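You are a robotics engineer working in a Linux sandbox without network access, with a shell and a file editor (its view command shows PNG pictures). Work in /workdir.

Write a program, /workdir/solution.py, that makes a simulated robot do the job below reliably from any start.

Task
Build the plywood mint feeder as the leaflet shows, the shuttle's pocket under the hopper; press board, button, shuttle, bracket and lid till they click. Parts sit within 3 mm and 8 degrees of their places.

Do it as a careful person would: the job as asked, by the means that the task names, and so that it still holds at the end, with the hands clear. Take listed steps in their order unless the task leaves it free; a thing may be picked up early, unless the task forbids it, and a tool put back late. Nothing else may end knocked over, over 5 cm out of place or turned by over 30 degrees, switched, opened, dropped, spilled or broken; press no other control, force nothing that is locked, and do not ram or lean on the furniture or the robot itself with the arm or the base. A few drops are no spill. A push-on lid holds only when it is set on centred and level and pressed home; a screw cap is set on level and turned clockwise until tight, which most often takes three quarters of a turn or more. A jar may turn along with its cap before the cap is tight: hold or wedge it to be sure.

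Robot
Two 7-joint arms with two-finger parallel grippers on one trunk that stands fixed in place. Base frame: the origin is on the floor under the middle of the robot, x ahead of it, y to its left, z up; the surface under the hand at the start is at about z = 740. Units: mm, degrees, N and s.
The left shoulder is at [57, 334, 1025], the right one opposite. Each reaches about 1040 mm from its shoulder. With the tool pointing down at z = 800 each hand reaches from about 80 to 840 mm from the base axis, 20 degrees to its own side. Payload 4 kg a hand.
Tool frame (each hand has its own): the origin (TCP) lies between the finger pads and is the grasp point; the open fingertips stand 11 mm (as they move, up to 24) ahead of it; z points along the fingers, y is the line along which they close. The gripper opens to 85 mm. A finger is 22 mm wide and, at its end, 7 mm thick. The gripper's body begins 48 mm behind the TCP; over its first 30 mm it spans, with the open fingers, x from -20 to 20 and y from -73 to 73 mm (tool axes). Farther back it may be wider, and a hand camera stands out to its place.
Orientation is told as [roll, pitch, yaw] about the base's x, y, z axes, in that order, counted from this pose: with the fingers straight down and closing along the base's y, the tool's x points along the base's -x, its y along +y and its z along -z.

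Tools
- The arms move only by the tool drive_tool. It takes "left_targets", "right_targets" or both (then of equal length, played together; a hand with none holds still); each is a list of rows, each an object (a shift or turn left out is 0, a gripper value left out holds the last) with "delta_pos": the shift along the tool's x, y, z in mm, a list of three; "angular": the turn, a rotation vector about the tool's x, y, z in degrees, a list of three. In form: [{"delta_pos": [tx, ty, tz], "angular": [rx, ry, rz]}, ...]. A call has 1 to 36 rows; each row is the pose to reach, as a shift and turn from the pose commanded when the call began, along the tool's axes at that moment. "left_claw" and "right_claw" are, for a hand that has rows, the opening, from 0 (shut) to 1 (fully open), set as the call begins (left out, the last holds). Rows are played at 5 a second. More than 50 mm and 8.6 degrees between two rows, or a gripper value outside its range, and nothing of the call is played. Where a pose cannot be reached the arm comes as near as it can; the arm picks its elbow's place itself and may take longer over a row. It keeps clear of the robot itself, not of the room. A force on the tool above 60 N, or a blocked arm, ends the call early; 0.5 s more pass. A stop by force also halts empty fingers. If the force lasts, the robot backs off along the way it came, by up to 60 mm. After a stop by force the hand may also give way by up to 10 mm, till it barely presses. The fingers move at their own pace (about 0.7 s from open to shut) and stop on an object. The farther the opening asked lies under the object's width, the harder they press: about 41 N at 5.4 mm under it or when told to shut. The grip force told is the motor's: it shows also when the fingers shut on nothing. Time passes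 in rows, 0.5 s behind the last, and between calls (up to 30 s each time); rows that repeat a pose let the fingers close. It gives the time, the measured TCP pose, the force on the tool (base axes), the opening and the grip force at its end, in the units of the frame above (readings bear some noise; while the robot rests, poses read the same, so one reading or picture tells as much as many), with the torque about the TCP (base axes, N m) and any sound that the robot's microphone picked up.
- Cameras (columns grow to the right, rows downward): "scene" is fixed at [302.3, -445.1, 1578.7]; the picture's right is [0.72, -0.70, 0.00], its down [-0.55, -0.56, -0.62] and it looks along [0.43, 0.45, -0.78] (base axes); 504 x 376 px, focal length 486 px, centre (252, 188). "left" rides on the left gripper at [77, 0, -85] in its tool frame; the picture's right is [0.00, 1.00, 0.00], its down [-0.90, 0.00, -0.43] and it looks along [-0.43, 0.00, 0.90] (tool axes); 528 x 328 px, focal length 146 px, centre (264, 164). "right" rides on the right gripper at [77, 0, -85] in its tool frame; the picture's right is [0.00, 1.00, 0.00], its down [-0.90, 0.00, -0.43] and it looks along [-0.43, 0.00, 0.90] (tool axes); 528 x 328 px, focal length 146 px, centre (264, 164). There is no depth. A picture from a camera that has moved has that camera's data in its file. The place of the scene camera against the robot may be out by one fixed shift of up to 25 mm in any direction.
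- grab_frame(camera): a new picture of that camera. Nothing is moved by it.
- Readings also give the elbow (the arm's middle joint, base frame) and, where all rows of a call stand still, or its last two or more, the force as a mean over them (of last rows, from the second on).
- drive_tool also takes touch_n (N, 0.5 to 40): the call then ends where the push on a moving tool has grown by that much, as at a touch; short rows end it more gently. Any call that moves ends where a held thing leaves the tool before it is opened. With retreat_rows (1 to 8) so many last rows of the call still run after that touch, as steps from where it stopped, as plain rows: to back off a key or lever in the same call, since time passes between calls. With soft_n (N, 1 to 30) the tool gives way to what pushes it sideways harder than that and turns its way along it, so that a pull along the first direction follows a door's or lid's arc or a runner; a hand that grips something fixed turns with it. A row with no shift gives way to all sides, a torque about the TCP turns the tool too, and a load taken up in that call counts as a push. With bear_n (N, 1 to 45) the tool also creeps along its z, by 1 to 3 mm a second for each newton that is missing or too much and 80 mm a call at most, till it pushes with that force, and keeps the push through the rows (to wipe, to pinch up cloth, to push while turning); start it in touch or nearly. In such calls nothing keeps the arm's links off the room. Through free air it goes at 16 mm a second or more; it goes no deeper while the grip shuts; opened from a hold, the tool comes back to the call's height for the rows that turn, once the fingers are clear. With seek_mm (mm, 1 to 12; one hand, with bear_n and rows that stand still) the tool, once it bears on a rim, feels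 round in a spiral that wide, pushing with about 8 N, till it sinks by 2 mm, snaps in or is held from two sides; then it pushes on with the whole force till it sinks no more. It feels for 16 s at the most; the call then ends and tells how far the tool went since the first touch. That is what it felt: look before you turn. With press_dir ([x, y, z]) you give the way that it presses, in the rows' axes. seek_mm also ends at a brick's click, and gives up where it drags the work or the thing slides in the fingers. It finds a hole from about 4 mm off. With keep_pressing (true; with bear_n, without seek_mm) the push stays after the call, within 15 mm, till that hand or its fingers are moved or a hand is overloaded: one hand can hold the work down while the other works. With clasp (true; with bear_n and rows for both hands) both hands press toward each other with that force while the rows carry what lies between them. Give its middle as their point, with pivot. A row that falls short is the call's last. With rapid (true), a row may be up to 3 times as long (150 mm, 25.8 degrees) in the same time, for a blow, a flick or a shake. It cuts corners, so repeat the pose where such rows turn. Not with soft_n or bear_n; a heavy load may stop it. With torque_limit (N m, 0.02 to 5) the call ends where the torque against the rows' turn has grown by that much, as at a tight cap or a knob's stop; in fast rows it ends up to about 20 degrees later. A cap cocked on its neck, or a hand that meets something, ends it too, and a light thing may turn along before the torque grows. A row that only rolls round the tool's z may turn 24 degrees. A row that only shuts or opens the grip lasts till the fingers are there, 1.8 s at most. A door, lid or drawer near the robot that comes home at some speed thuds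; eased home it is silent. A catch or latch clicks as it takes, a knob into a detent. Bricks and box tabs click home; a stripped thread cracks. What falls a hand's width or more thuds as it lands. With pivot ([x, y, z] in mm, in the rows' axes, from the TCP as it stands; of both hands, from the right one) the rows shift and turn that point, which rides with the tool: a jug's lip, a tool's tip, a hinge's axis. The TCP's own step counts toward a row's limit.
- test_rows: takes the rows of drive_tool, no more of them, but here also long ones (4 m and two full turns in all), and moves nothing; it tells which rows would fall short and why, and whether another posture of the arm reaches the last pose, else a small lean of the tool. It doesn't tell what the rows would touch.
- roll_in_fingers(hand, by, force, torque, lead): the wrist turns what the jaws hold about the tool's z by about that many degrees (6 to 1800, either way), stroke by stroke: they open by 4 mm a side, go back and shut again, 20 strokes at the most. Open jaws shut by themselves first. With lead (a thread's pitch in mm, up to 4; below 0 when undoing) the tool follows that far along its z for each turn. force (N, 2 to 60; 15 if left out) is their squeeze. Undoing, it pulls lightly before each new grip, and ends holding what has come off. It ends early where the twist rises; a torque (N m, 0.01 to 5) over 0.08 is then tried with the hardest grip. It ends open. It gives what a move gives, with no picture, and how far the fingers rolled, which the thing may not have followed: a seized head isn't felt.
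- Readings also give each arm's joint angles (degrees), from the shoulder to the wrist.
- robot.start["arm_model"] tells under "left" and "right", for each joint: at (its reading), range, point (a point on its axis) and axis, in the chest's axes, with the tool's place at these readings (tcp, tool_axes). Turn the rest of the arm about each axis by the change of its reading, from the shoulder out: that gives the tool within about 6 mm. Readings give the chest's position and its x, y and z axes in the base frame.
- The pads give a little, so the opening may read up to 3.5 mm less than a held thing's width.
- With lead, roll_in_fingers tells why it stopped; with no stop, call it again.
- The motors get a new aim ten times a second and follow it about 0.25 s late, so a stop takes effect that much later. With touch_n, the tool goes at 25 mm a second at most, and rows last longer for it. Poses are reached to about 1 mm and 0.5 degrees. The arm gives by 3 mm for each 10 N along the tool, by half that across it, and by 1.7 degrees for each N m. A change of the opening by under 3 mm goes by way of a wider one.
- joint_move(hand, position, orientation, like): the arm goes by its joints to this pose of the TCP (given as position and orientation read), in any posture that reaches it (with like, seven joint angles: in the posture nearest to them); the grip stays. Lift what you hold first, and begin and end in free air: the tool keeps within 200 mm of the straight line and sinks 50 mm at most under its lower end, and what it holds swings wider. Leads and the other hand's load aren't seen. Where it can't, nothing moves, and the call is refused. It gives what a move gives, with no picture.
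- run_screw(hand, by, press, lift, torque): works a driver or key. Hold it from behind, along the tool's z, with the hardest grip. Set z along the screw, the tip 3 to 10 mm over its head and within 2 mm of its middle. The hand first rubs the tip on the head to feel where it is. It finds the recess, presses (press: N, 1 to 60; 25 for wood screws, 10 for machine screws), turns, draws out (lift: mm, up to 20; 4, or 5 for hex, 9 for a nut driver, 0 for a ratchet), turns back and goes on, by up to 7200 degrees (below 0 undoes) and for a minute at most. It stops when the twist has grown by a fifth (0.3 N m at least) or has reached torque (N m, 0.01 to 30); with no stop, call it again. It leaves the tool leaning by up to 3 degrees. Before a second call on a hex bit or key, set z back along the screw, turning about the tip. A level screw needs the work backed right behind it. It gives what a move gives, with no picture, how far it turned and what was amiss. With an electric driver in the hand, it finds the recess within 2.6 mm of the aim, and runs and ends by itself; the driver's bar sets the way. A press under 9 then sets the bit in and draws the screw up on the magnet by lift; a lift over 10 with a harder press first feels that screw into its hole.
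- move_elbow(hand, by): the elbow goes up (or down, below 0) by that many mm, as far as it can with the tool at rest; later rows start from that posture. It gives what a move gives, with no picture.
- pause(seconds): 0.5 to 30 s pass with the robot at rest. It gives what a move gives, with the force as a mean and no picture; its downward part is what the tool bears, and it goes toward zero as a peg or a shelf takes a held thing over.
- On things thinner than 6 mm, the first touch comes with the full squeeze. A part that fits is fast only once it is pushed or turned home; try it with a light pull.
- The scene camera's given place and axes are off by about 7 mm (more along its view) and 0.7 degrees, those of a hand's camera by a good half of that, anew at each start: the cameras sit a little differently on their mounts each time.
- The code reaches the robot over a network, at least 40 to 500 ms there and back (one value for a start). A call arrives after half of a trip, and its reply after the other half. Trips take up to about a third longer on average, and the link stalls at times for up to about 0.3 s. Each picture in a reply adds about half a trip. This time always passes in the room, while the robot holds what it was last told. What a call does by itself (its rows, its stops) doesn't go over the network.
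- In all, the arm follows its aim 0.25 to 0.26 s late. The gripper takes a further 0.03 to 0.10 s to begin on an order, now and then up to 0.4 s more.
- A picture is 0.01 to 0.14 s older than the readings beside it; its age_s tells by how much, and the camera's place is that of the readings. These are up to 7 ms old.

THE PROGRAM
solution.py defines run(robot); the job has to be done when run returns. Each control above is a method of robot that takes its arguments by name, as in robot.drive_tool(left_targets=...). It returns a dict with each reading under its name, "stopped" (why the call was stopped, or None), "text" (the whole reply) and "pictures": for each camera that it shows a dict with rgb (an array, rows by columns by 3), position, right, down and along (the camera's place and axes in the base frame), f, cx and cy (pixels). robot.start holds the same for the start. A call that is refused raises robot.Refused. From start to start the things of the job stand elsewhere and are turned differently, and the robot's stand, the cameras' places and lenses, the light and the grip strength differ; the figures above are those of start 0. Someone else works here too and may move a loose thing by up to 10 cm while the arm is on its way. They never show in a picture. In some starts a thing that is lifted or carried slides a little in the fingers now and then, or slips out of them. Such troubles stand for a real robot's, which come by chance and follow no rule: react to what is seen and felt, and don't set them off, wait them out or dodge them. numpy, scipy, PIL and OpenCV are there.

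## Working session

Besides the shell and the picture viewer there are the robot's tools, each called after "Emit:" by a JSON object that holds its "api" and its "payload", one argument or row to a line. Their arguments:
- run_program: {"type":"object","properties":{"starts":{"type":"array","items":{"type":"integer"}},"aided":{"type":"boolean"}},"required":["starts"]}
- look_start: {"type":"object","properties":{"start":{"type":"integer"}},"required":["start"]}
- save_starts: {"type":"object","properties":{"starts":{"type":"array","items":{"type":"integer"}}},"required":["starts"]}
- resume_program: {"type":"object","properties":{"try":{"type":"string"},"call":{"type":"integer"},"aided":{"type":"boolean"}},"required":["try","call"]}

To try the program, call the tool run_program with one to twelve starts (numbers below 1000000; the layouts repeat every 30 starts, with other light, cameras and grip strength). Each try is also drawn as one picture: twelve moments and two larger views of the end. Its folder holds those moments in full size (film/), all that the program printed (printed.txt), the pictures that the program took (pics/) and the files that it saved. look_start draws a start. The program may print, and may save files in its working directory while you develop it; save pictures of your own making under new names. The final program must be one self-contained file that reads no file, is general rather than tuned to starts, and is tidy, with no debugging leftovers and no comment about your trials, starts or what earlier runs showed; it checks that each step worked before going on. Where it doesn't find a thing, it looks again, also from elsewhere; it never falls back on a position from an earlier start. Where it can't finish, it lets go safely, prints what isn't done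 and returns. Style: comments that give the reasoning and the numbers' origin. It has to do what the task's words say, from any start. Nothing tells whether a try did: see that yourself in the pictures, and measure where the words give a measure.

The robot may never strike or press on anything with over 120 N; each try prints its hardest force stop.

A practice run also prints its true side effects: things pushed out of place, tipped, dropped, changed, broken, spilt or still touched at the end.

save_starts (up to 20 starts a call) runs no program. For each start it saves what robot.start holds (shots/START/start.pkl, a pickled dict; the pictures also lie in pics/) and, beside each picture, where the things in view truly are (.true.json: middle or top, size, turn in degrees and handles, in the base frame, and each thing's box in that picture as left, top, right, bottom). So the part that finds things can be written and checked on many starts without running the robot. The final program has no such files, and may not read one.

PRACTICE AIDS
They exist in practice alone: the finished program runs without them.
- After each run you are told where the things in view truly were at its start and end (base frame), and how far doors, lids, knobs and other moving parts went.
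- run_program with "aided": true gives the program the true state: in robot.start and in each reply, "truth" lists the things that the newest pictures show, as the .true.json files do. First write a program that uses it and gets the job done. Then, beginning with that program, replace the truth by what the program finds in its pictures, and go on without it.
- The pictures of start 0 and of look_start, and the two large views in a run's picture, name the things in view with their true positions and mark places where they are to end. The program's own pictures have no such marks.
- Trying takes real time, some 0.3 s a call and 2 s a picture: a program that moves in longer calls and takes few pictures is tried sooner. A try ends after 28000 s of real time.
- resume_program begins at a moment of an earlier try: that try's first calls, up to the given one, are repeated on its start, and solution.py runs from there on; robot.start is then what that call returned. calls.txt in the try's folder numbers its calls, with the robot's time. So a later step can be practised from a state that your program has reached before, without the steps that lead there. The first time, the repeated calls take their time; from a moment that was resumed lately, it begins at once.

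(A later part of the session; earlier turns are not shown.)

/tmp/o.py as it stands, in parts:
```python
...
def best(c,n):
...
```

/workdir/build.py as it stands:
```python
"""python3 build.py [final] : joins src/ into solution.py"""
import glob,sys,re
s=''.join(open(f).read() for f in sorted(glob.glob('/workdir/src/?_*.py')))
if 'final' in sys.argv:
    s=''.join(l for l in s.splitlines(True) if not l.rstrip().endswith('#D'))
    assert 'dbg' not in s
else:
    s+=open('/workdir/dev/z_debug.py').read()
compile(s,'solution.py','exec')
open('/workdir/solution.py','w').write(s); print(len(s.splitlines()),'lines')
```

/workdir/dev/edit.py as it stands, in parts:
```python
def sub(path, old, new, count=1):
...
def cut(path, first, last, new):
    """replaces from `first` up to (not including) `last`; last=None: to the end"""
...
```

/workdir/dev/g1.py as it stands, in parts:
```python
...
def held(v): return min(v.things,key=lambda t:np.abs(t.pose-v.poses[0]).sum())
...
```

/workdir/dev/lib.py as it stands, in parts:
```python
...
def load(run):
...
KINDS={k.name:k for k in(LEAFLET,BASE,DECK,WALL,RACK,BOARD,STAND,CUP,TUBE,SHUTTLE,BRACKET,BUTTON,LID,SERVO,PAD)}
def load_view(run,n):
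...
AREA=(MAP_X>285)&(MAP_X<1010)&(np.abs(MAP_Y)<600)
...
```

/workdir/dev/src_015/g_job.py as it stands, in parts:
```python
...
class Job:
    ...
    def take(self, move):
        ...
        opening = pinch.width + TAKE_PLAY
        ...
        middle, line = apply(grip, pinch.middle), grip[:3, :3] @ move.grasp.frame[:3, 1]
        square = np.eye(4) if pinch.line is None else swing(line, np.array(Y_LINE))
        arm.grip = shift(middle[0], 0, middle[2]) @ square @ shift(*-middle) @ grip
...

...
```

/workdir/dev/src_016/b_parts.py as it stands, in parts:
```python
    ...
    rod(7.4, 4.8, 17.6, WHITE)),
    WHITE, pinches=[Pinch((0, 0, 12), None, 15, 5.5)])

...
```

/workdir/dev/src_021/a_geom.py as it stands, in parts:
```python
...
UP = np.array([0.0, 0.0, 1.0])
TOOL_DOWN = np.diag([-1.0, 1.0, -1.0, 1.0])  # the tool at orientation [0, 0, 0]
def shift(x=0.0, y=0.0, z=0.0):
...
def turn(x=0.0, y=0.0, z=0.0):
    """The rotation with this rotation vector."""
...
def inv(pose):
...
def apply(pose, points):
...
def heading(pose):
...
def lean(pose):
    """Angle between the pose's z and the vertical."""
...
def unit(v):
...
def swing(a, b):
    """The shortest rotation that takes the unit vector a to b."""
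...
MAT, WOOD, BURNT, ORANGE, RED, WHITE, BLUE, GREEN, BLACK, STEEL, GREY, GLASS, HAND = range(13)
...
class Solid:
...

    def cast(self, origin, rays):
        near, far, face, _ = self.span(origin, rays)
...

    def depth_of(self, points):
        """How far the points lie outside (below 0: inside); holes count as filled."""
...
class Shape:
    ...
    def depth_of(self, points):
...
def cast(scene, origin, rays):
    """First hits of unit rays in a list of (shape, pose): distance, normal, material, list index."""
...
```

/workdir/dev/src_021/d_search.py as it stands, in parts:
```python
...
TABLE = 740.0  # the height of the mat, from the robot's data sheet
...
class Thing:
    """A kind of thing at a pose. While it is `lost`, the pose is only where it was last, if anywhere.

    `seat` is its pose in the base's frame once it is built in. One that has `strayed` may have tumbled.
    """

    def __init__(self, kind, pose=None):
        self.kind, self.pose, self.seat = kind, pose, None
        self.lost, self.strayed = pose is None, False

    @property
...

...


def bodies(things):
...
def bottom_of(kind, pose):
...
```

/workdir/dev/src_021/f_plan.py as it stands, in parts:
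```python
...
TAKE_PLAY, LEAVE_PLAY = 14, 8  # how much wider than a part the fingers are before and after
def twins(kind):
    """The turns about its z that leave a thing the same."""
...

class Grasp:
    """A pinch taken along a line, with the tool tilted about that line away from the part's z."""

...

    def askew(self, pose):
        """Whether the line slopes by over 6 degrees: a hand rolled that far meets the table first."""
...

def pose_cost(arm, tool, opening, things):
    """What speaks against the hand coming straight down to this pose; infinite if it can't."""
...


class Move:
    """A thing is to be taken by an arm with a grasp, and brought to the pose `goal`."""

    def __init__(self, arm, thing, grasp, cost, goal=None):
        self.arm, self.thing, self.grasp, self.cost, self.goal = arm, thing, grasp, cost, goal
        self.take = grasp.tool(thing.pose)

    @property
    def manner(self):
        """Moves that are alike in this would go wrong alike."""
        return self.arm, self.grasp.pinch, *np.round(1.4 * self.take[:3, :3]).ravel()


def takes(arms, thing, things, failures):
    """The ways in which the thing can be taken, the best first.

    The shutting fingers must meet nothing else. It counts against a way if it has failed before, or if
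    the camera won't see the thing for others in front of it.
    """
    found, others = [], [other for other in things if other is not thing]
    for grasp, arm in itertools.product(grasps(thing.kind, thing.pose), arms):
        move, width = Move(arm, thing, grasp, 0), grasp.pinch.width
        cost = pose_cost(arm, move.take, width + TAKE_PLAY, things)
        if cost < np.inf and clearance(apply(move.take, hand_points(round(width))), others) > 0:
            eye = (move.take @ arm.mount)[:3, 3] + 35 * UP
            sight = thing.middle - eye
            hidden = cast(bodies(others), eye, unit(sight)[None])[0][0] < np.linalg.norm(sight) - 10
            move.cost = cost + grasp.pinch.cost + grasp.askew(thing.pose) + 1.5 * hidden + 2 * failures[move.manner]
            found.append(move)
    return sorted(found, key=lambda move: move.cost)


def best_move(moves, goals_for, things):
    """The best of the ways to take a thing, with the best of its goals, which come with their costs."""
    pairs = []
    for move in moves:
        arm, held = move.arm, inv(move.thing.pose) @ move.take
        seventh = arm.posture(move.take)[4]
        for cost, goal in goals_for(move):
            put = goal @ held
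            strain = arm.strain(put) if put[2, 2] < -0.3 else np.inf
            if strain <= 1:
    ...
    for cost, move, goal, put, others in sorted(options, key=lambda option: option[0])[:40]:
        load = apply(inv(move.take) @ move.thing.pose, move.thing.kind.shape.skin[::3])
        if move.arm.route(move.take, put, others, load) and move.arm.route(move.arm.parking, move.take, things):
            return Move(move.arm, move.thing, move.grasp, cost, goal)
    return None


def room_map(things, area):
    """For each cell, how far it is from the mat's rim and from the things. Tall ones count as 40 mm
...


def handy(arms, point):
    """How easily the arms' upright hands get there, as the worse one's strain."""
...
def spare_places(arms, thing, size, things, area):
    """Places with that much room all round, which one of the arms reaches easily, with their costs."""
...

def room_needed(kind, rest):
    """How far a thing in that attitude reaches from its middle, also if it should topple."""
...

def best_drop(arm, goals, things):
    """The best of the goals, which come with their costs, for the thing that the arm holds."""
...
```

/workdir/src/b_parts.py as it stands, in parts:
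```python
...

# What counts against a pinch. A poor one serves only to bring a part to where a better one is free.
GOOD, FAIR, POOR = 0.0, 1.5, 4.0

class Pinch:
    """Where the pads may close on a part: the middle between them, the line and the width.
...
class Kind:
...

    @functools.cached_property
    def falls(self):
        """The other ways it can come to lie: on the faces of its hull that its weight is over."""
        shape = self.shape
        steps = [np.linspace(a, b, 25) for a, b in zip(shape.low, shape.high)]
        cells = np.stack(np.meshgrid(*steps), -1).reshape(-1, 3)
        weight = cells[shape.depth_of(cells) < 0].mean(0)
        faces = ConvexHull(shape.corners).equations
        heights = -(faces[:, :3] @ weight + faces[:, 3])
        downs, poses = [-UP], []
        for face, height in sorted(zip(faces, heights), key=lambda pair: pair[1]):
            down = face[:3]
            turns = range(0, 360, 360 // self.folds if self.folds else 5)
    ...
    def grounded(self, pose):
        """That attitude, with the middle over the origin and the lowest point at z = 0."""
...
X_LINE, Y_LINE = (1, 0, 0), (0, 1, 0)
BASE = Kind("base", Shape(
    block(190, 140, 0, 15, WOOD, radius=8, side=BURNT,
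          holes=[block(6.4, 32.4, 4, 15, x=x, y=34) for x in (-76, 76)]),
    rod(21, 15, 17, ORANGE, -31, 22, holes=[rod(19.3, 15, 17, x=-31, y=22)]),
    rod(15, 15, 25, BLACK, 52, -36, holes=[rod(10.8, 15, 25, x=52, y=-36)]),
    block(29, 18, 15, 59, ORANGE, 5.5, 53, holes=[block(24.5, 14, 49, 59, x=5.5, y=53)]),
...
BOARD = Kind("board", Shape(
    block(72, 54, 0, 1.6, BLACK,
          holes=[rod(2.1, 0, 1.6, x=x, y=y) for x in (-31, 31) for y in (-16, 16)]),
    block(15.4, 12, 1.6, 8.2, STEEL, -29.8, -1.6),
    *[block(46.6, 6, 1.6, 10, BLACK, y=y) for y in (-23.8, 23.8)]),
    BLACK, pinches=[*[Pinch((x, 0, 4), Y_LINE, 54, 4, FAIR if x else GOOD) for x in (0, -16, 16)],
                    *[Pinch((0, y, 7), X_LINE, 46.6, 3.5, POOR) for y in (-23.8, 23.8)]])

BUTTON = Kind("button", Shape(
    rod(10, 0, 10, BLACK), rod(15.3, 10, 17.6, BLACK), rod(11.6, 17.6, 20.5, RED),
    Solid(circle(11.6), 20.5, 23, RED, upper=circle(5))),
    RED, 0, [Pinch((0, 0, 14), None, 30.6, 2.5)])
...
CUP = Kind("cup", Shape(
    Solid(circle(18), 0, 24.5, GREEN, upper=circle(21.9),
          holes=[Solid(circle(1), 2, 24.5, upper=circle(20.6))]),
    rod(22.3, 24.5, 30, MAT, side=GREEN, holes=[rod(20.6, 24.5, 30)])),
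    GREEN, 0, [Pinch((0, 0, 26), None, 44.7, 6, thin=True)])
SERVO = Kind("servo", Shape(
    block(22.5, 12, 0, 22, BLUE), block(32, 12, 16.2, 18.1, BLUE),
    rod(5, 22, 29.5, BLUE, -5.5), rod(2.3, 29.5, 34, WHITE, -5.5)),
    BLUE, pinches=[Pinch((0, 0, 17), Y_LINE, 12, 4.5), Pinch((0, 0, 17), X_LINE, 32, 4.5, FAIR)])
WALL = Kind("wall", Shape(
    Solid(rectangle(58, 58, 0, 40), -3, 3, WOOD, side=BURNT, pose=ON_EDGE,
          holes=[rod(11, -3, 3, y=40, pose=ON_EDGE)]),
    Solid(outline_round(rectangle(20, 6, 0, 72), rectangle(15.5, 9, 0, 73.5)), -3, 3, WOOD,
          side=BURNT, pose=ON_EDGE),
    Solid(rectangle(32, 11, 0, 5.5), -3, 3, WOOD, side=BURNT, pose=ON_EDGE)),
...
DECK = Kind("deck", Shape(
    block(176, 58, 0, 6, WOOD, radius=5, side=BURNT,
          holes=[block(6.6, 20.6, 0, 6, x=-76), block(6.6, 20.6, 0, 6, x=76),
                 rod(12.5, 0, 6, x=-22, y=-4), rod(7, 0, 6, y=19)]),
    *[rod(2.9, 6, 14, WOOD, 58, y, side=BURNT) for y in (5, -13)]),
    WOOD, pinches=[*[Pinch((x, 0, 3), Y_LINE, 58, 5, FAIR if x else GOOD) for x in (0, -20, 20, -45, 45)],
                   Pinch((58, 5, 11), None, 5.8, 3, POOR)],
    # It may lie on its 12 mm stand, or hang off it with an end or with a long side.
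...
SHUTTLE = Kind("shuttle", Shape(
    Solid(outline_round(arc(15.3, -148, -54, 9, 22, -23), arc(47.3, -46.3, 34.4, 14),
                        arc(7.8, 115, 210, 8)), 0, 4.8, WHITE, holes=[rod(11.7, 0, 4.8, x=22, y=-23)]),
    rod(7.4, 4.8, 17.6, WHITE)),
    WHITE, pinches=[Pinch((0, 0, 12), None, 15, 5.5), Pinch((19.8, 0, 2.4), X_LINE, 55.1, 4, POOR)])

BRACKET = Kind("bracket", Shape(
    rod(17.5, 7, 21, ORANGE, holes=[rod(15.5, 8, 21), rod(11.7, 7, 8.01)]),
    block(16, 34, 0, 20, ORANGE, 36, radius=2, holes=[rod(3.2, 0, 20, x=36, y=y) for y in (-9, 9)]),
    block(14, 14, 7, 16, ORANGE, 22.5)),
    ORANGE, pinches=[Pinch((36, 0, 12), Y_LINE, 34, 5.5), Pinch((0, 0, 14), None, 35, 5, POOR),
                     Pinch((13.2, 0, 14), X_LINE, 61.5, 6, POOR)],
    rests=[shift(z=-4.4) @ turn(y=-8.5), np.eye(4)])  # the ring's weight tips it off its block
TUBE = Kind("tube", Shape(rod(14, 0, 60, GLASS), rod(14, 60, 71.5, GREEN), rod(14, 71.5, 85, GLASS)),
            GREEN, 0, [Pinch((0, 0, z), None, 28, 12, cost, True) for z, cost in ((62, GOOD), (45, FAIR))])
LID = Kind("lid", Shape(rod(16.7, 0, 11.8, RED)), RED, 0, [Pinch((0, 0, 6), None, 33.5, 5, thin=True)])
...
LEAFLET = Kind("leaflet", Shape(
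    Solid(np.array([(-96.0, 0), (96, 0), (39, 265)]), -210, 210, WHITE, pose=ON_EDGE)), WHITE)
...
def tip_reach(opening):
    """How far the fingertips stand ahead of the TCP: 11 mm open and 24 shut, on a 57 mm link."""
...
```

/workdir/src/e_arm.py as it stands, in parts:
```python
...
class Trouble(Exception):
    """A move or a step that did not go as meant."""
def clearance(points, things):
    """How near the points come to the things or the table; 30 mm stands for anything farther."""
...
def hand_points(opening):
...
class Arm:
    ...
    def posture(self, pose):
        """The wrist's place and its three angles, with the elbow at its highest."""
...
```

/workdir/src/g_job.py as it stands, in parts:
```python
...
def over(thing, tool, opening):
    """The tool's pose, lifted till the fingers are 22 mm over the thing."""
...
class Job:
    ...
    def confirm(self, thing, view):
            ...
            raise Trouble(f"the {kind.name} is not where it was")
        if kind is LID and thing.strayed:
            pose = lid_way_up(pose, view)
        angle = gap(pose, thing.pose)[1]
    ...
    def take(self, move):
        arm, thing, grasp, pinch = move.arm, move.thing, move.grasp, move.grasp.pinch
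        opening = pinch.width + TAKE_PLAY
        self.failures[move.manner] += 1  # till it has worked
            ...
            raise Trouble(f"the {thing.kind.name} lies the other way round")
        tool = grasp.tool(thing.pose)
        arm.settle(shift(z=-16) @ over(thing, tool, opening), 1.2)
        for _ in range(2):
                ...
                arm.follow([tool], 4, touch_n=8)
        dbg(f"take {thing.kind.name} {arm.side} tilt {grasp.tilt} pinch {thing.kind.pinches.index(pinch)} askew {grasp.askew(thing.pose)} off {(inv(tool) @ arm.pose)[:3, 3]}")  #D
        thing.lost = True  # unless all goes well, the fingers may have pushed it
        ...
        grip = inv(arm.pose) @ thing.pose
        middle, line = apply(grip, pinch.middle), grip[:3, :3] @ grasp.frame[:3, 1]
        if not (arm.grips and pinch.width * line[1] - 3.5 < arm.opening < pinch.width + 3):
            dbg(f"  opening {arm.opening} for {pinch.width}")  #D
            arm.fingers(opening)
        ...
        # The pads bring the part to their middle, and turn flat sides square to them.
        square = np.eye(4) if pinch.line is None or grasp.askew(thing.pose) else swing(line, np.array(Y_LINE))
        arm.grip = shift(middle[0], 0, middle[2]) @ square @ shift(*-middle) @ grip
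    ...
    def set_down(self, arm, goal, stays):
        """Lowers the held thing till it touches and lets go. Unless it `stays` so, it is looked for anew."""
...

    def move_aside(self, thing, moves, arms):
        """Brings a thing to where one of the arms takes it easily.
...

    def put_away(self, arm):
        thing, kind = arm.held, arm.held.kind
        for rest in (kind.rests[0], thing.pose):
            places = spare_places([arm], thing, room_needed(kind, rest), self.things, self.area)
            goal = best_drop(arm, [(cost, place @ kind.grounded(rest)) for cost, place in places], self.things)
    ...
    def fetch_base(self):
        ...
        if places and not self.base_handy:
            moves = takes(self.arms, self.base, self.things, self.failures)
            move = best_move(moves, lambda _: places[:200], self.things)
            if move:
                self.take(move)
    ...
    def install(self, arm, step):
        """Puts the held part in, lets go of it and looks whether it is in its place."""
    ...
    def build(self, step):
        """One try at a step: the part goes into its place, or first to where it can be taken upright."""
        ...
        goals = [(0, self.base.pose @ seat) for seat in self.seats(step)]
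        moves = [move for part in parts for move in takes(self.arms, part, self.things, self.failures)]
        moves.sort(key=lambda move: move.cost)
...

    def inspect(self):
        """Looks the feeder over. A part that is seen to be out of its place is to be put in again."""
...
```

View /tmp/a.png

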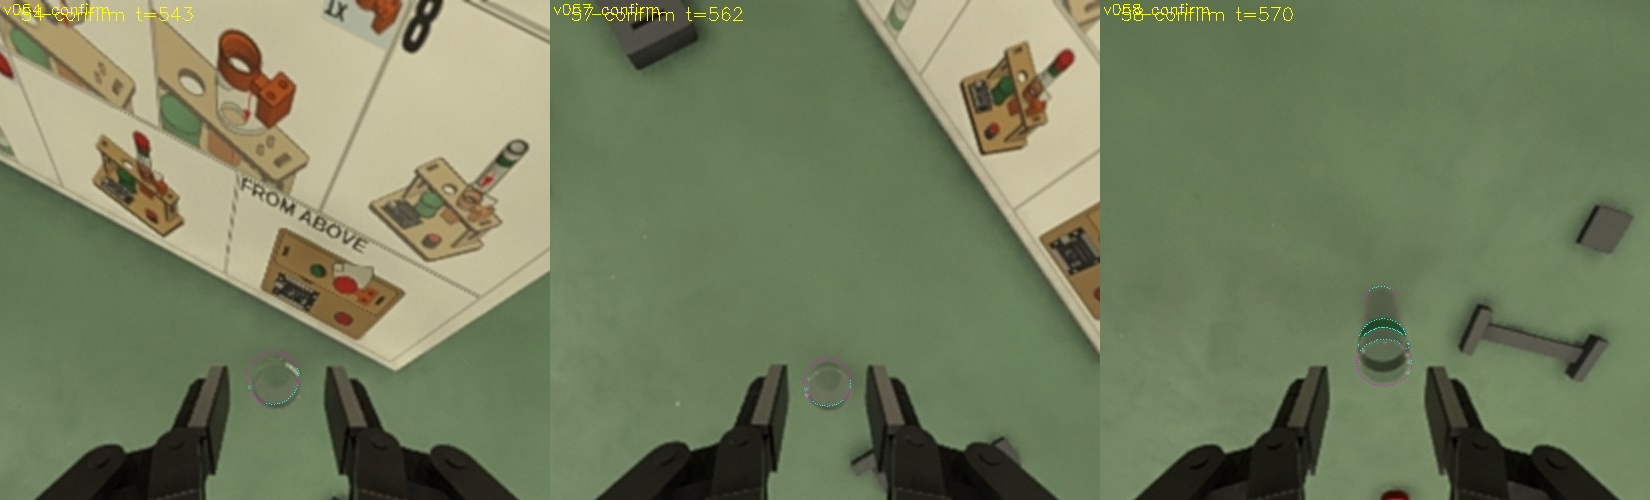

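```bash
cd /workdir; cat > /tmp/ed.py <<'EOF'
exec(open('/workdir/dev/edit.py').read())
# ---- parts
cut(B,'# What counts against a pinch.','class Pinch:','''GOOD, FAIR, POOR = 0.0, 1.5, 3.0  # what counts against a pinch


''')
cut(B,'    @functools.cached_property\n    def falls','        faces = ConvexHull','''    @functools.cached_property
    def weight(self):
        """Where its weight is, roughly."""
        steps = [np.linspace(a, b, 25) for a, b in zip(self.shape.low, self.shape.high)]
        cells = np.stack(np.meshgrid(*steps), -1).reshape(-1, 3)
        return cells[self.shape.depth_of(cells) < 0].mean(0)

    @functools.cached_property
    def falls(self):
        """The other ways it can come to lie: on the faces of its hull that its weight is over."""
        shape, weight = self.shape, self.weight
''')
sub(B,'''    BLACK, pinches=[*[Pinch((x, 0, 4), Y_LINE, 54, 4, FAIR if x else GOOD) for x in (0, -16, 16)],
                    *[Pinch((0, y, 7), X_LINE, 46.6, 3.5, POOR) for y in (-23.8, 23.8)]])''',
'''    BLACK, pinches=[Pinch((x, 0, 4), Y_LINE, 54, 4, FAIR if x else GOOD) for x in (0, -16, 16)])''')
sub(B,'''    WOOD, pinches=[*[Pinch((x, 0, 3), Y_LINE, 58, 5, FAIR if x else GOOD) for x in (0, -20, 20, -45, 45)],
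                   Pinch((58, 5, 11), None, 5.8, 3, POOR)],''','''    WOOD, pinches=[Pinch((x, 0, 3), Y_LINE, 58, 5, FAIR if x else GOOD) for x in (0, -20, 20, -45, 45)],''')
sub(B,'Pinch((0, 0, 12), None, 15, 5.5), Pinch((19.8, 0, 2.4), X_LINE, 55.1, 4, POOR)])','Pinch((0, 0, 12), None, 15, 5.5)])')
sub(B,'''Pinch((36, 0, 12), Y_LINE, 34, 5.5), Pinch((0, 0, 14), None, 35, 5, POOR),
                     Pinch((13.2, 0, 14), X_LINE, 61.5, 6, POOR)],''','''Pinch((36, 0, 12), Y_LINE, 34, 5.5)],''')
# ---- plan
cut(F,'class Grasp:','def pose_cost','''def reach_in(kind, pose, pinch, tool):
    """Takes a tool pose at the pinch's middle to where the pads lie well on it.

    Tilted pads reach down with a corner, which goes next to the middle and no deeper than the
    fingertips would. The fingers end 1 mm over the part's lowest point, so as not to catch what it
    lies on.
    """
    tip, middle, depth = tip_reach(pinch.width - 2), tool[2, 3], pinch.depth
    tool = tool @ shift(max(0, 11 - depth) * np.clip(2 * tool[2, 0], -1, 1), 0, depth - tip)
    lowest = apply(tool, [(x, y * (pinch.width / 2 + 11), tip) for x in (-11, 11) for y in (-1, 1)])[:, 2]
    floor = max(TABLE, bottom_of(kind, pose)) + 1
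    return shift(z=max(0, middle - depth - lowest.reshape(2, 2).mean(1).min(), floor - lowest.min())) @ tool


def proper_grasps(kind, pose):
    """(pinch, tool pose) for the pinches that are level within 7 degrees, at any tilt about their line."""
    level = heading(inv(pose)) if lean(pose) < 5 else math.degrees(math.atan2(pose[2, 1], pose[2, 0]))
    all_round = [turn(z=level + angle)[:3, 0] for angle in range(0, 360, 15)]
    for pinch in kind.pinches:
        for line in all_round if pinch.line is None else (pinch.line, -pinch.line):
            frame = shift(*pinch.middle)
            frame[:3, :3] = np.c_[np.cross(line, -UP), line, -UP]
            for tool in (pose @ frame @ turn(y=tilt) for tilt in range(0, 360, 15)):
                if abs(tool[2, 1]) < 0.12 and tool[2, 2] < -0.35:
                    yield pinch, reach_in(kind, pose, pinch, tool)


def makeshift_pinch(points, tip):
    """The middle, width and cost of what pads hold that end at z = tip, or None. The points are on the
    part, from the pads' middle line and along the tool's axes.

    Each pad touches where the part stands out most. That must hardly change within 2.5 mm of the pad's
    rim, or the part is squeezed out, and the two places must face each other within 25 degrees.
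    """
    inset = np.minimum(11 - np.abs(points[:, 0]), tip - points[:, 2])
    firm, across = points[inset > 2.5], points[inset > -1.5, 1]
    if len(firm) < 4 or not 4 < np.ptp(across) < 68:
        return None
    low, high = firm[:, 1].min(), firm[:, 1].max()
    one, other = firm[firm[:, 1] < low + 1], firm[firm[:, 1] > high - 1]
    skew = np.linalg.norm(one[:, None, ::2] - other[:, ::2], axis=2).min() / (high - low + 1e-3)
    if max(low - across.min(), across.max() - high) > 1.5 or skew > 0.47:
        return None
    hold = tip - max(one[:, 2].min(), other[:, 2].min())
    return np.array([0, (low + high) / 2, tip - hold]), high - low, 4 * skew + 8 / min(hold, 10)


def makeshift_grasps(kind, pose):
    """(pinch, tool pose) for whatever the pads can get hold of, however the part lies.

    Such a hold is not exact enough to build with. It brings the part to where a proper one is free.
    """
    thin = kind.pinches[0].thin
    for yaw, tilt, roll in itertools.product(range(0, 360, 15), (-45, -25, 0, 25, 45), (-15, 0, 15)):
        frame = shift(*apply(pose, kind.weight)) @ turn(z=yaw) @ turn(y=tilt) @ turn(x=roll) @ TOOL_DOWN
        skin = apply(inv(frame) @ pose, kind.shape.fine_skin)
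        for x in np.arange(round(skin[:, 0].min() / 10), skin[:, 0].max() / 10 + 0.5) * 10:
            points = skin[np.abs(skin[:, 0] - x) < 13] - (x, 0, 0)
            for tip in points[:, 2].min() + np.array([5, 8, 12, 17, 24, 32]) if len(points) else ():
                found = tip < points[:, 2].max() + 6 and makeshift_pinch(points, tip)
                if found:
                    middle, width, cost = found
                    middle = frame @ shift(x) @ shift(*middle)
                    depth = tip - found[0][2]
                    pinch = Pinch(apply(inv(pose), middle[:3, 3]), None, width, depth, POOR + cost + abs(x) / 40, thin)
                    yield pinch, middle @ shift(z=depth - tip_reach(width - 2))


''')
cut(F,'class Move:','def best_move','''class Move:
    """An arm is to take a thing by a pinch, with its tool at `take`, and to bring it to the pose `goal`."""

    def __init__(self, arm, thing, pinch, take):
        self.arm, self.thing, self.pinch, self.take = arm, thing, pinch, take
        self.held = inv(thing.pose) @ take  # the tool in the thing's frame
        self.cost, self.goal = pinch.cost, None

    @property
    def tilt(self):
        """That of the tool, once the thing is upright."""
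        return lean(self.held @ TOOL_DOWN)

    @property
    def manner(self):
        """Moves that are alike in this would go wrong alike."""
        return self.arm, self.thing, round(self.pinch.width / 8), *np.round(1.4 * self.take[:3, :3]).ravel()

    def leaning(self, angle):
        """The thing's attitude when it leans that far, to the side that takes the tool's tilt away."""
        return turn(*angle * unit(np.cross(self.held[:3, 2], -UP)))


def takes(arms, thing, grasps, things, failures):
    """The moves that take the thing with one of the grasps, the best first.

    The shutting fingers must meet nothing else. It counts against a move if it has failed before, or if
    the camera won't see the thing well: for others in front of it, or for looking down the clear tube.
    Of the many makeshift pinches, the best one that is free will do for each direction of the tool.
    """
    found, others, done = [], [other for other in things if other is not thing], set()
    for (pinch, tool), arm in itertools.product(sorted(grasps, key=lambda grasp: grasp[0].cost), arms):
        direction = (arm, tool[:3, :3].tobytes())
        cost = np.inf if direction in done else pose_cost(arm, tool, pinch.width + TAKE_PLAY, things)
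        if cost < np.inf and clearance(apply(tool, hand_points(round(pinch.width))), others) > 0:
            move, eye = Move(arm, thing, pinch, tool), (tool @ arm.mount)[:3, 3] + 35 * UP
            sight = thing.middle - eye
            hidden = cast(bodies(others), eye, unit(sight)[None])[0][0] < np.linalg.norm(sight) - 10
            end_on = thing.kind is TUBE and abs(unit(sight) @ thing.pose[:3, 2]) > math.cos(math.radians(12))
            move.cost += cost + 1.5 * hidden + 3 * end_on + 2 * failures[move.manner]
            found.append(move)
            if pinch.cost > POOR:
                done.add(direction)
    return sorted(found, key=lambda move: move.cost)


''')
sub(F,'''        arm, held = move.arm, inv(move.thing.pose) @ move.take
        seventh = arm.posture(move.take)[4]
        for cost, goal in goals_for(move):
            put = goal @ held
''','''        arm, seventh = move.arm, move.arm.posture(move.take)[4]
        for cost, goal in goals_for(move):
            put = goal @ move.held
''')
sub(F,'move.grasp.pinch','move.pinch',0)
sub(F,'''        load = apply(inv(move.take) @ move.thing.pose, move''','''        load = apply(inv(move.held), move''')
sub(F,'''            return Move(move.arm, move.thing, move.grasp, cost, goal)
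''','''            move.goal = goal
            return move
''')
cut(A,'    @functools.cached_property\n    def skin','def cast(','''    def surface(self, spacing):
        """Points on the surface; `spacing` tells how far apart, for a solid of a given radius."""
        points = [self.corners]
        for solid in self.solids:
            step = spacing(solid.radius)
            for a, b, c in solid.corners[ConvexHull(solid.corners).simplices]:
                count = int(max(np.linalg.norm(b - a), np.linalg.norm(c - a)) / step * 2) + 2
                s, t = np.mgrid[0:1:count * 1j, 0:1:count * 1j].reshape(2, -1, 1)
                face = (a + s * (b - a) + t * (c - a))[(s + t <= 1.001).ravel()]
                points.append(face[np.unique(np.round(face / step), axis=0, return_index=True)[1]])
        points = np.concatenate(points)
        return points[np.unique(np.round(points / (0.75 * spacing(0))), axis=0, return_index=True)[1]]

    @functools.cached_property
    def skin(self):
        """Points close enough that nothing 6 mm thick passes between them."""
        return self.surface(lambda radius: 4.0 if radius < 30 else 6.0 if radius < 50 else 8.0)

    @functools.cached_property
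    def fine_skin(self):
        return self.surface(lambda _: 2.0)


''')
# ---- job
sub(G,'''        if kind is LID and thing.strayed:
''','''        if worth < 0.4:  # too little shows for this one view to overrule what was known
            pose = thing.pose
        if kind is LID and thing.strayed:
''')
sub(G,'''        arm, thing, grasp, pinch = move.arm, move.thing, move.grasp, move.grasp.pinch
''','''        arm, thing, pinch = move.arm, move.thing, move.pinch
''')
sub(G,'        tool = grasp.tool(thing.pose)\n','        tool = thing.pose @ move.held\n')
sub(G,'''tilt {grasp.tilt} pinch {thing.kind.pinches.index(pinch)} askew {grasp.askew(thing.pose)} off''','''tilt {move.tilt:.0f}/{lean(tool @ TOOL_DOWN):.0f} pinch {pinch.cost:.1f} w {pinch.width:.0f} cost {move.cost:.1f} off''')
cut(G,'        middle, line = apply(grip, pinch.middle)','            dbg(f"  opening','''        middle, line = apply(grip, pinch.middle), grip[:3, :3] @ move.held[:3, 1]
        # The pads give by up to 3.5 mm; in a makeshift hold the part may also turn to a narrower side.
        if not (arm.grips and -3.5 - 0.2 * pinch.width * (pinch.cost > POOR) < arm.opening - pinch.width < 3):
''')
sub(G,'pinch.line is None or grasp.askew(thing.pose) else','pinch.line is None else')
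cut(G,'    def move_aside(','    def put_away(','''    def proper_takes(self, thing):
        return takes(self.arms, thing, proper_grasps(thing.kind, thing.pose), self.things, self.failures)

    def move_aside(self, thing, arms):
        """Brings a thing to where one of the arms takes it easily.

        Best, it is set down as it belongs on the mat. A hand can't turn it over in one go, so next best
        is as near to upright as it gets: it topples the rest of the way, or comes to lie on its side.
        Failing that it is moved just as it lies. The more often it has been moved in vain, the more the
        choice of its place and heading is left to chance.
        """
        kind, proper = thing.kind, self.proper_takes(thing)
        makeshift = functools.cache(lambda: takes(self.arms, thing, makeshift_grasps(kind, thing.pose),
                                                  self.things, self.failures)[:96])
        partly = [functools.partial(Move.leaning, angle=angle) for angle in (30, 55, 70, 90)
                  if angle < lean(thing.pose) - 30 and kind is not WALL]
        for number, rest in enumerate([lambda _: kind.rests[0], *partly, lambda _: thing.pose]):
            places = [(cost + self.chance.uniform(0, thing.moves), place) for cost, place in
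                      spare_places(arms, thing, room_needed(kind, number == 0), self.things, self.area)]

            def goals_for(move):
                turns = twins(kind) if number == 0 and kind is WALL else [np.eye(4)]
                attitudes = [kind.grounded(rest(move) @ twin) for twin in turns]
                return [(cost, place @ attitude) for cost, place in places for attitude in attitudes]

            move = first_move(proper, goals_for, self.things) or first_move(makeshift(), goals_for, self.things)
            if move:
                self.take(move)
                thing.moves += 1
                return self.set_down(move.arm, move.goal, number == 0)
        raise Trouble(f"there is no way to take the {kind.name}")

''')
sub(G,'room_needed(kind, rest), self','room_needed(kind, rest is kind.rests[0]), self')
sub(G,'''            moves = takes(self.arms, self.base, self.things, self.failures)
            move = best_move(moves, lambda _: places[:200], self.things)
''','''            move = best_move(self.proper_takes(self.base), lambda _: places[:200], self.things)
''')
cut(G,'        moves = [move for part in parts for move in takes(','    def inspect(','''        moves = sorted((move for part in parts for move in self.proper_takes(part)), key=lambda move: move.cost)
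        # A wall can't be stood on the mat, so it goes in however the hand has to lean.
        move = best_move([move for move in moves if move.tilt < 20 or step.kind is WALL], lambda _: goals, self.things)
        if move:
            self.take(move)
            return self.install(move.arm, step)
        there = apply(goals[0][1], step.kind.pinches[0].middle)
        arms = [arm for arm in self.arms if handy([arm], there) < 1] or self.arms
        self.move_aside(moves[0].thing if moves else parts[0], arms)

''')
sub(F,'def room_map(','''def first_move(moves, goals_for, things):
    """Like best_move, but for many moves: those that cost more are only tried if the others fail."""
    dozens = (moves[first:first + 12] for first in range(0, len(moves), 12))
    return next(filter(None, (best_move(dozen, goals_for, things) for dozen in dozens)), None)


def room_map(''')
cut(F,'def room_needed','def best_drop','''def room_needed(kind, stays):
    """How far a thing reaches from its middle as it belongs on the mat, or else once it has toppled."""
    corners = apply(kind.grounded(kind.rests[0]), kind.shape.corners)
    return np.linalg.norm(corners[:, :2], axis=1).max() if stays else min(kind.shape.radius + 25, 2 * kind.shape.radius)


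''')
sub(D,'''    `seat` is its pose in the base's frame once it is built in. One that has `strayed` may have tumbled.
''','''    `seat` is its pose in the base's frame once it is built in. One that has `strayed` may have tumbled.
    `moves` counts how often it has been set aside.
''')
sub(D,'        self.lost, self.strayed = pose is None, False\n','        self.lost, self.strayed, self.moves = pose is None, False, 0\n')
EOF
python3 /tmp/ed.py && python3 build.py && cat > dev/to.py <<'EOF'
exec(open('/workdir/dev/lib.py').read())
# to.py seed [kinds]: plans for fallen parts on the free mat; follows the plan till it is installed
v=load_view('016_start9',30)
class R: pass
r=R(); r.start=pickle.load(open('/workdir/shots/0/start.pkl','rb'))
def dbg(*a): pass
rng=np.random.default_rng(int(sys.argv[1]))
def topple(kind,pose):
    """nearest natural rest, downhill"""
    faces=ConvexHull(kind.shape.corners).equations; pose=pose.copy()
    for k in range(400):
        P=apply(pose,kind.shape.corners); w=apply(pose,kind.weight); best=None
        for a in range(0,360,20):
            T=turn(z=a)@turn(x=.7)@turn(z=-a)@pose; h=apply(T,kind.weight)[2]-apply(T,kind.shape.corners)[:,2].min()
            if best is None or h<best[0]: best=h,T
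        if best[0]>w[2]-P[:,2].min()-1e-4: break
        pose=best[1]
    if lean(pose)<1.5: pose=swing(pose[:3,2],UP)@pose
    return kind.grounded(pose)
def follow(job,thing,limit=6):
    kind=thing.kind; res=[]; done=[]
    job.take=lambda m: res.append(f"{m.arm.side[0]} p{m.pinch.cost:.1f} w{m.pinch.width:.0f} t{m.tilt:.0f}/{lean(m.take@TOOL_DOWN):.0f} c{m.cost:.1f}")
    def down(arm,goal,stays):
        thing.pose=goal if stays else shift(*apply(goal,kind.shape.centre)[:2],TABLE)@topple(kind,goal); res.append(f"-> {lean(goal):.0f}>{lean(thing.pose):.0f} |")
    job.set_down=down; job.install=lambda arm,step: done.append(1); job.base_handy=True
    for s in job.steps: s.host=None
    seats=[t.seat[:3,3] for t in job.kit if t.seat is not None]
    step=[s for s in job.steps if s.kind is kind and not any(np.linalg.norm(s.seat[:3,3]-p)<8 for p in seats)][0]
    try:
        for k in range(limit):
            job.build(step)
            if done: return ' '.join(res)+' OK'
    except Trouble as e: res.append(str(e))
    return ' '.join(res)+' FAIL'
if __name__=='__main__' and 'to.py' in sys.argv[0]:
  for kind in [KINDS[k] for k in sys.argv[2:]] or (LID,CUP,BUTTON,TUBE,SERVO,BOARD,SHUTTLE,BRACKET,DECK,WALL):
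    for fall in kind.falls[:4]:
        job=Job(r); job.area=AREA
        for a in job.arms: a.pose=a.parking
        thing=Thing(kind,shift(rng.uniform(380,650),rng.choice([-1,1])*rng.uniform(200,300),TABLE)@turn(z=rng.uniform(0,360))@kind.grounded(fall))
        job.kit=[t for t in v.things if (t.kind in (LEAFLET,BASE) or t.seat is not None) and t.kind is not kind]+[thing]
        job.base=[t for t in job.kit if t.kind is BASE][0]
        t0=time.time(); print(kind.name,round(lean(fall)),thing.middle[:2].round(),follow(job,thing),f"{time.time()-t0:.0f}s",flush=True)
EOF
export OMP_NUM_THREADS=1; (timeout 560 python3 dev/to.py 1 lid cup button tube servo board > /tmp/1.txt 2>&1 & timeout 560 python3 dev/to.py 1 wall shuttle bracket deck > /tmp/2.txt 2>&1; wait; cat /tmp/1.txt /tmp/2.txt)
```

```text
2163 lines
lid 180 [518. 214.] l p0.0 w34 t135/45 c2.0 -> 70>0 | l p0.0 w34 t0/0 c0.9 OK 15s
lid 90 [464. 242.] l p4.1 w13 t86/25 c5.4 -> 30>0 | l p0.0 w34 t0/0 c0.9 OK 10s
cup 180 [490. 203.] l p0.0 w45 t135/45 c1.8 -> 70>80 | l p0.0 w45 t15/65 c3.6 OK 11s
cup 80 [525. 233.] l p4.1 w46 t57/25 c5.9 -> 0>0 | l p0.0 w45 t0/0 c0.6 OK 8s
button 180 [ 462. -213.] r p0.0 w31 t135/45 c1.8 -> 90>90 | r p0.0 w31 t45/45 c2.7 -> 0>0 | r p0.0 w31 t0/0 c1.6 OK 18s
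button 62 [ 435. -226.] r p0.0 w31 t15/47 c3.2 OK 0s
button 90 [ 456. -298.] r p0.0 w31 t90/0 c2.3 -> 30>0 | r p0.0 w31 t0/0 c1.6 OK 7s
tube 90 [ 576. -254.] r p0.0 w28 t60/30 c1.2 -> 0>0 | r p0.0 w28 t0/0 c0.6 OK 6s
tube 180 [ 423. -252.] r p1.5 w28 t120/60 c4.9 -> 55>90 | r p0.0 w28 t60/30 c1.2 -> 0>0 | r p0.0 w28 t0/0 c0.6 OK 15s
servo 90 [548. 278.] l p1.5 w32 t45/45 c3.9 -> 0>0 | l p0.0 w12 t0/0 c0.6 OK 1s
servo 90 [ 628. -253.] r p1.5 w32 t60/30 c2.9 -> 0>0 | r p0.0 w12 t0/0 c0.7 OK 1s
servo 74 [ 397. -264.] r p0.0 w12 t60/14 c1.7 -> 0>0 | r p0.0 w12 t0/0 c0.7 OK 1s
servo 140 [540. 284.] l p4.5 w14 t115/29 c6.4 -> 55>74 | l p0.0 w12 t15/59 c3.6 OK 7s
board 180 [ 518. -275.] r p0.0 w54 t135/45 c1.8 -> 70>0 | r p0.0 w54 t0/0 c0.7 -> 0>0 | r p0.0 w54 t0/0 c0.6 -> 0>0 | r p0.0 w54 t0/0 c0.6 -> 0>0 | r p0.0 w54 t0/0 c0.7 -> 0>0 | r p0.0 w54 t0/0 c0.7 -> 0>0 | FAIL 14s
board 91 [ 601. -279.] r p3.8 w12 t80/29 c5.4 -> 30>0 | r p0.0 w54 t0/0 c0.6 -> 0>0 | r p0.0 w54 t0/0 c0.6 -> 0>0 | r p0.0 w54 t0/0 c0.6 -> 0>0 | r p0.0 w54 t0/0 c0.6 -> 0>0 | r p0.0 w54 t0/0 c0.6 -> 0>0 | FAIL 12s
board 91 [597. 219.] l p3.9 w11 t76/15 c4.9 -> 30>0 | l p0.0 w54 t0/0 c0.6 -> 0>0 | l p0.0 w54 t0/0 c0.7 -> 0>0 | l p0.0 w54 t0/0 c0.6 -> 0>0 | l p0.0 w54 t0/0 c0.6 -> 0>0 | l p0.0 w54 t0/0 c0.6 -> 0>0 | FAIL 13s
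board 90 [611. 288.] l p0.0 w54 t75/15 c0.9 -> 30>0 | l p0.0 w54 t0/0 c0.7 -> 0>0 | l p0.0 w54 t0/0 c0.7 -> 0>0 | l p0.0 w54 t0/0 c0.6 -> 0>0 | l p0.0 w54 t0/0 c0.6 -> 0>0 | l p0.0 w54 t0/0 c0.6 -> 0>0 | FAIL 13s
wall 90 [518. 214.] l p1.5 w58 t105/15 c2.2 -> 90>90 | l p1.5 w58 t105/15 c2.2 -> 90>90 | l p1.5 w58 t105/15 c2.2 -> 90>90 | l p1.5 w58 t45/45 c3.7 OK 3s
wall 90 [464. 242.] l p6.4 w58 t84/47 c8.8 -> 90>90 | l p1.5 w58 t60/30 c2.6 OK 7s
wall 157 [490. 203.] l p0.0 w6 t135/22 c0.8 -> 157>157 | l p0.0 w6 t135/22 c0.8 -> 157>157 | l p0.0 w6 t135/22 c0.8 -> 157>157 | l p0.0 w6 t135/22 c0.8 -> 157>157 | l p0.0 w6 t135/22 c0.8 -> 157>157 | l p0.0 w6 t135/22 c0.8 -> 157>157 | FAIL 40s
wall 180 [525. 233.] l p0.0 w6 t165/15 c1.3 -> 180>180 | l p0.0 w6 t165/15 c1.3 -> 180>180 | l p0.0 w6 t165/15 c1.3 -> 180>180 | l p0.0 w6 t165/15 c1.3 -> 180>180 | l p0.0 w6 t165/15 c1.4 -> 180>180 | l p0.0 w6 t165/15 c1.3 -> 180>180 | FAIL 55s
shuttle 162 [ 462. -213.] r p4.6 w67 t117/45 c6.7 -> 55>0 | r p0.0 w15 t15/15 c0.9 OK 8s
shuttle 90 [ 435. -226.] r p4.2 w6 t86/25 c5.2 -> 30>0 | r p0.0 w15 t15/15 c0.9 OK 8s
shuttle 90 [ 456. -298.] r p4.3 w6 t90/0 c5.2 -> 30>0 | r p0.0 w15 t15/15 c1.9 OK 5s
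shuttle 110 [ 576. -254.] r p4.1 w6 t94/29 c5.4 -> 30>0 | r p0.0 w15 t15/15 c1.3 OK 5s
bracket 180 [ 423. -252.] r p3.8 w35 t135/45 c5.5 -> 70>90 | r p0.0 w34 t30/60 c3.5 -> 9>9 | r p0.0 w34 t0/9 c0.7 OK 8s
bracket 90 [548. 278.] l p3.8 w15 t89/25 c4.8 -> 30>9 | l p0.0 w34 t0/9 c0.6 OK 7s
bracket 90 [ 628. -253.] r p3.8 w62 t65/25 c4.8 -> 30>9 | r p0.0 w34 t0/9 c0.8 OK 8s
bracket 90 [ 397. -264.] r p3.8 w36 t46/45 c5.6 -> 9>9 | r p0.0 w34 t0/9 c0.6 OK 5s
deck 177 [540. 284.] l p1.5 w58 t135/42 c3.6 -> 70>0 | l p0.0 w58 t0/0 c0.7 OK 7s
deck 90 [ 518. -275.] r p5.5 w6 t64/29 c7.4 -> 0>0 | r p0.0 w58 t0/0 c0.6 OK 5s
deck 90 [ 601. -279.] r p4.1 w8 t78/29 c5.7 -> 30>0 | r p0.0 w58 t0/0 c0.6 OK 7s
deck 90 [597. 219.] l p0.0 w58 t60/30 c1.9 -> 30>0 | l p0.0 w58 t0/0 c0.6 OK 7s
```

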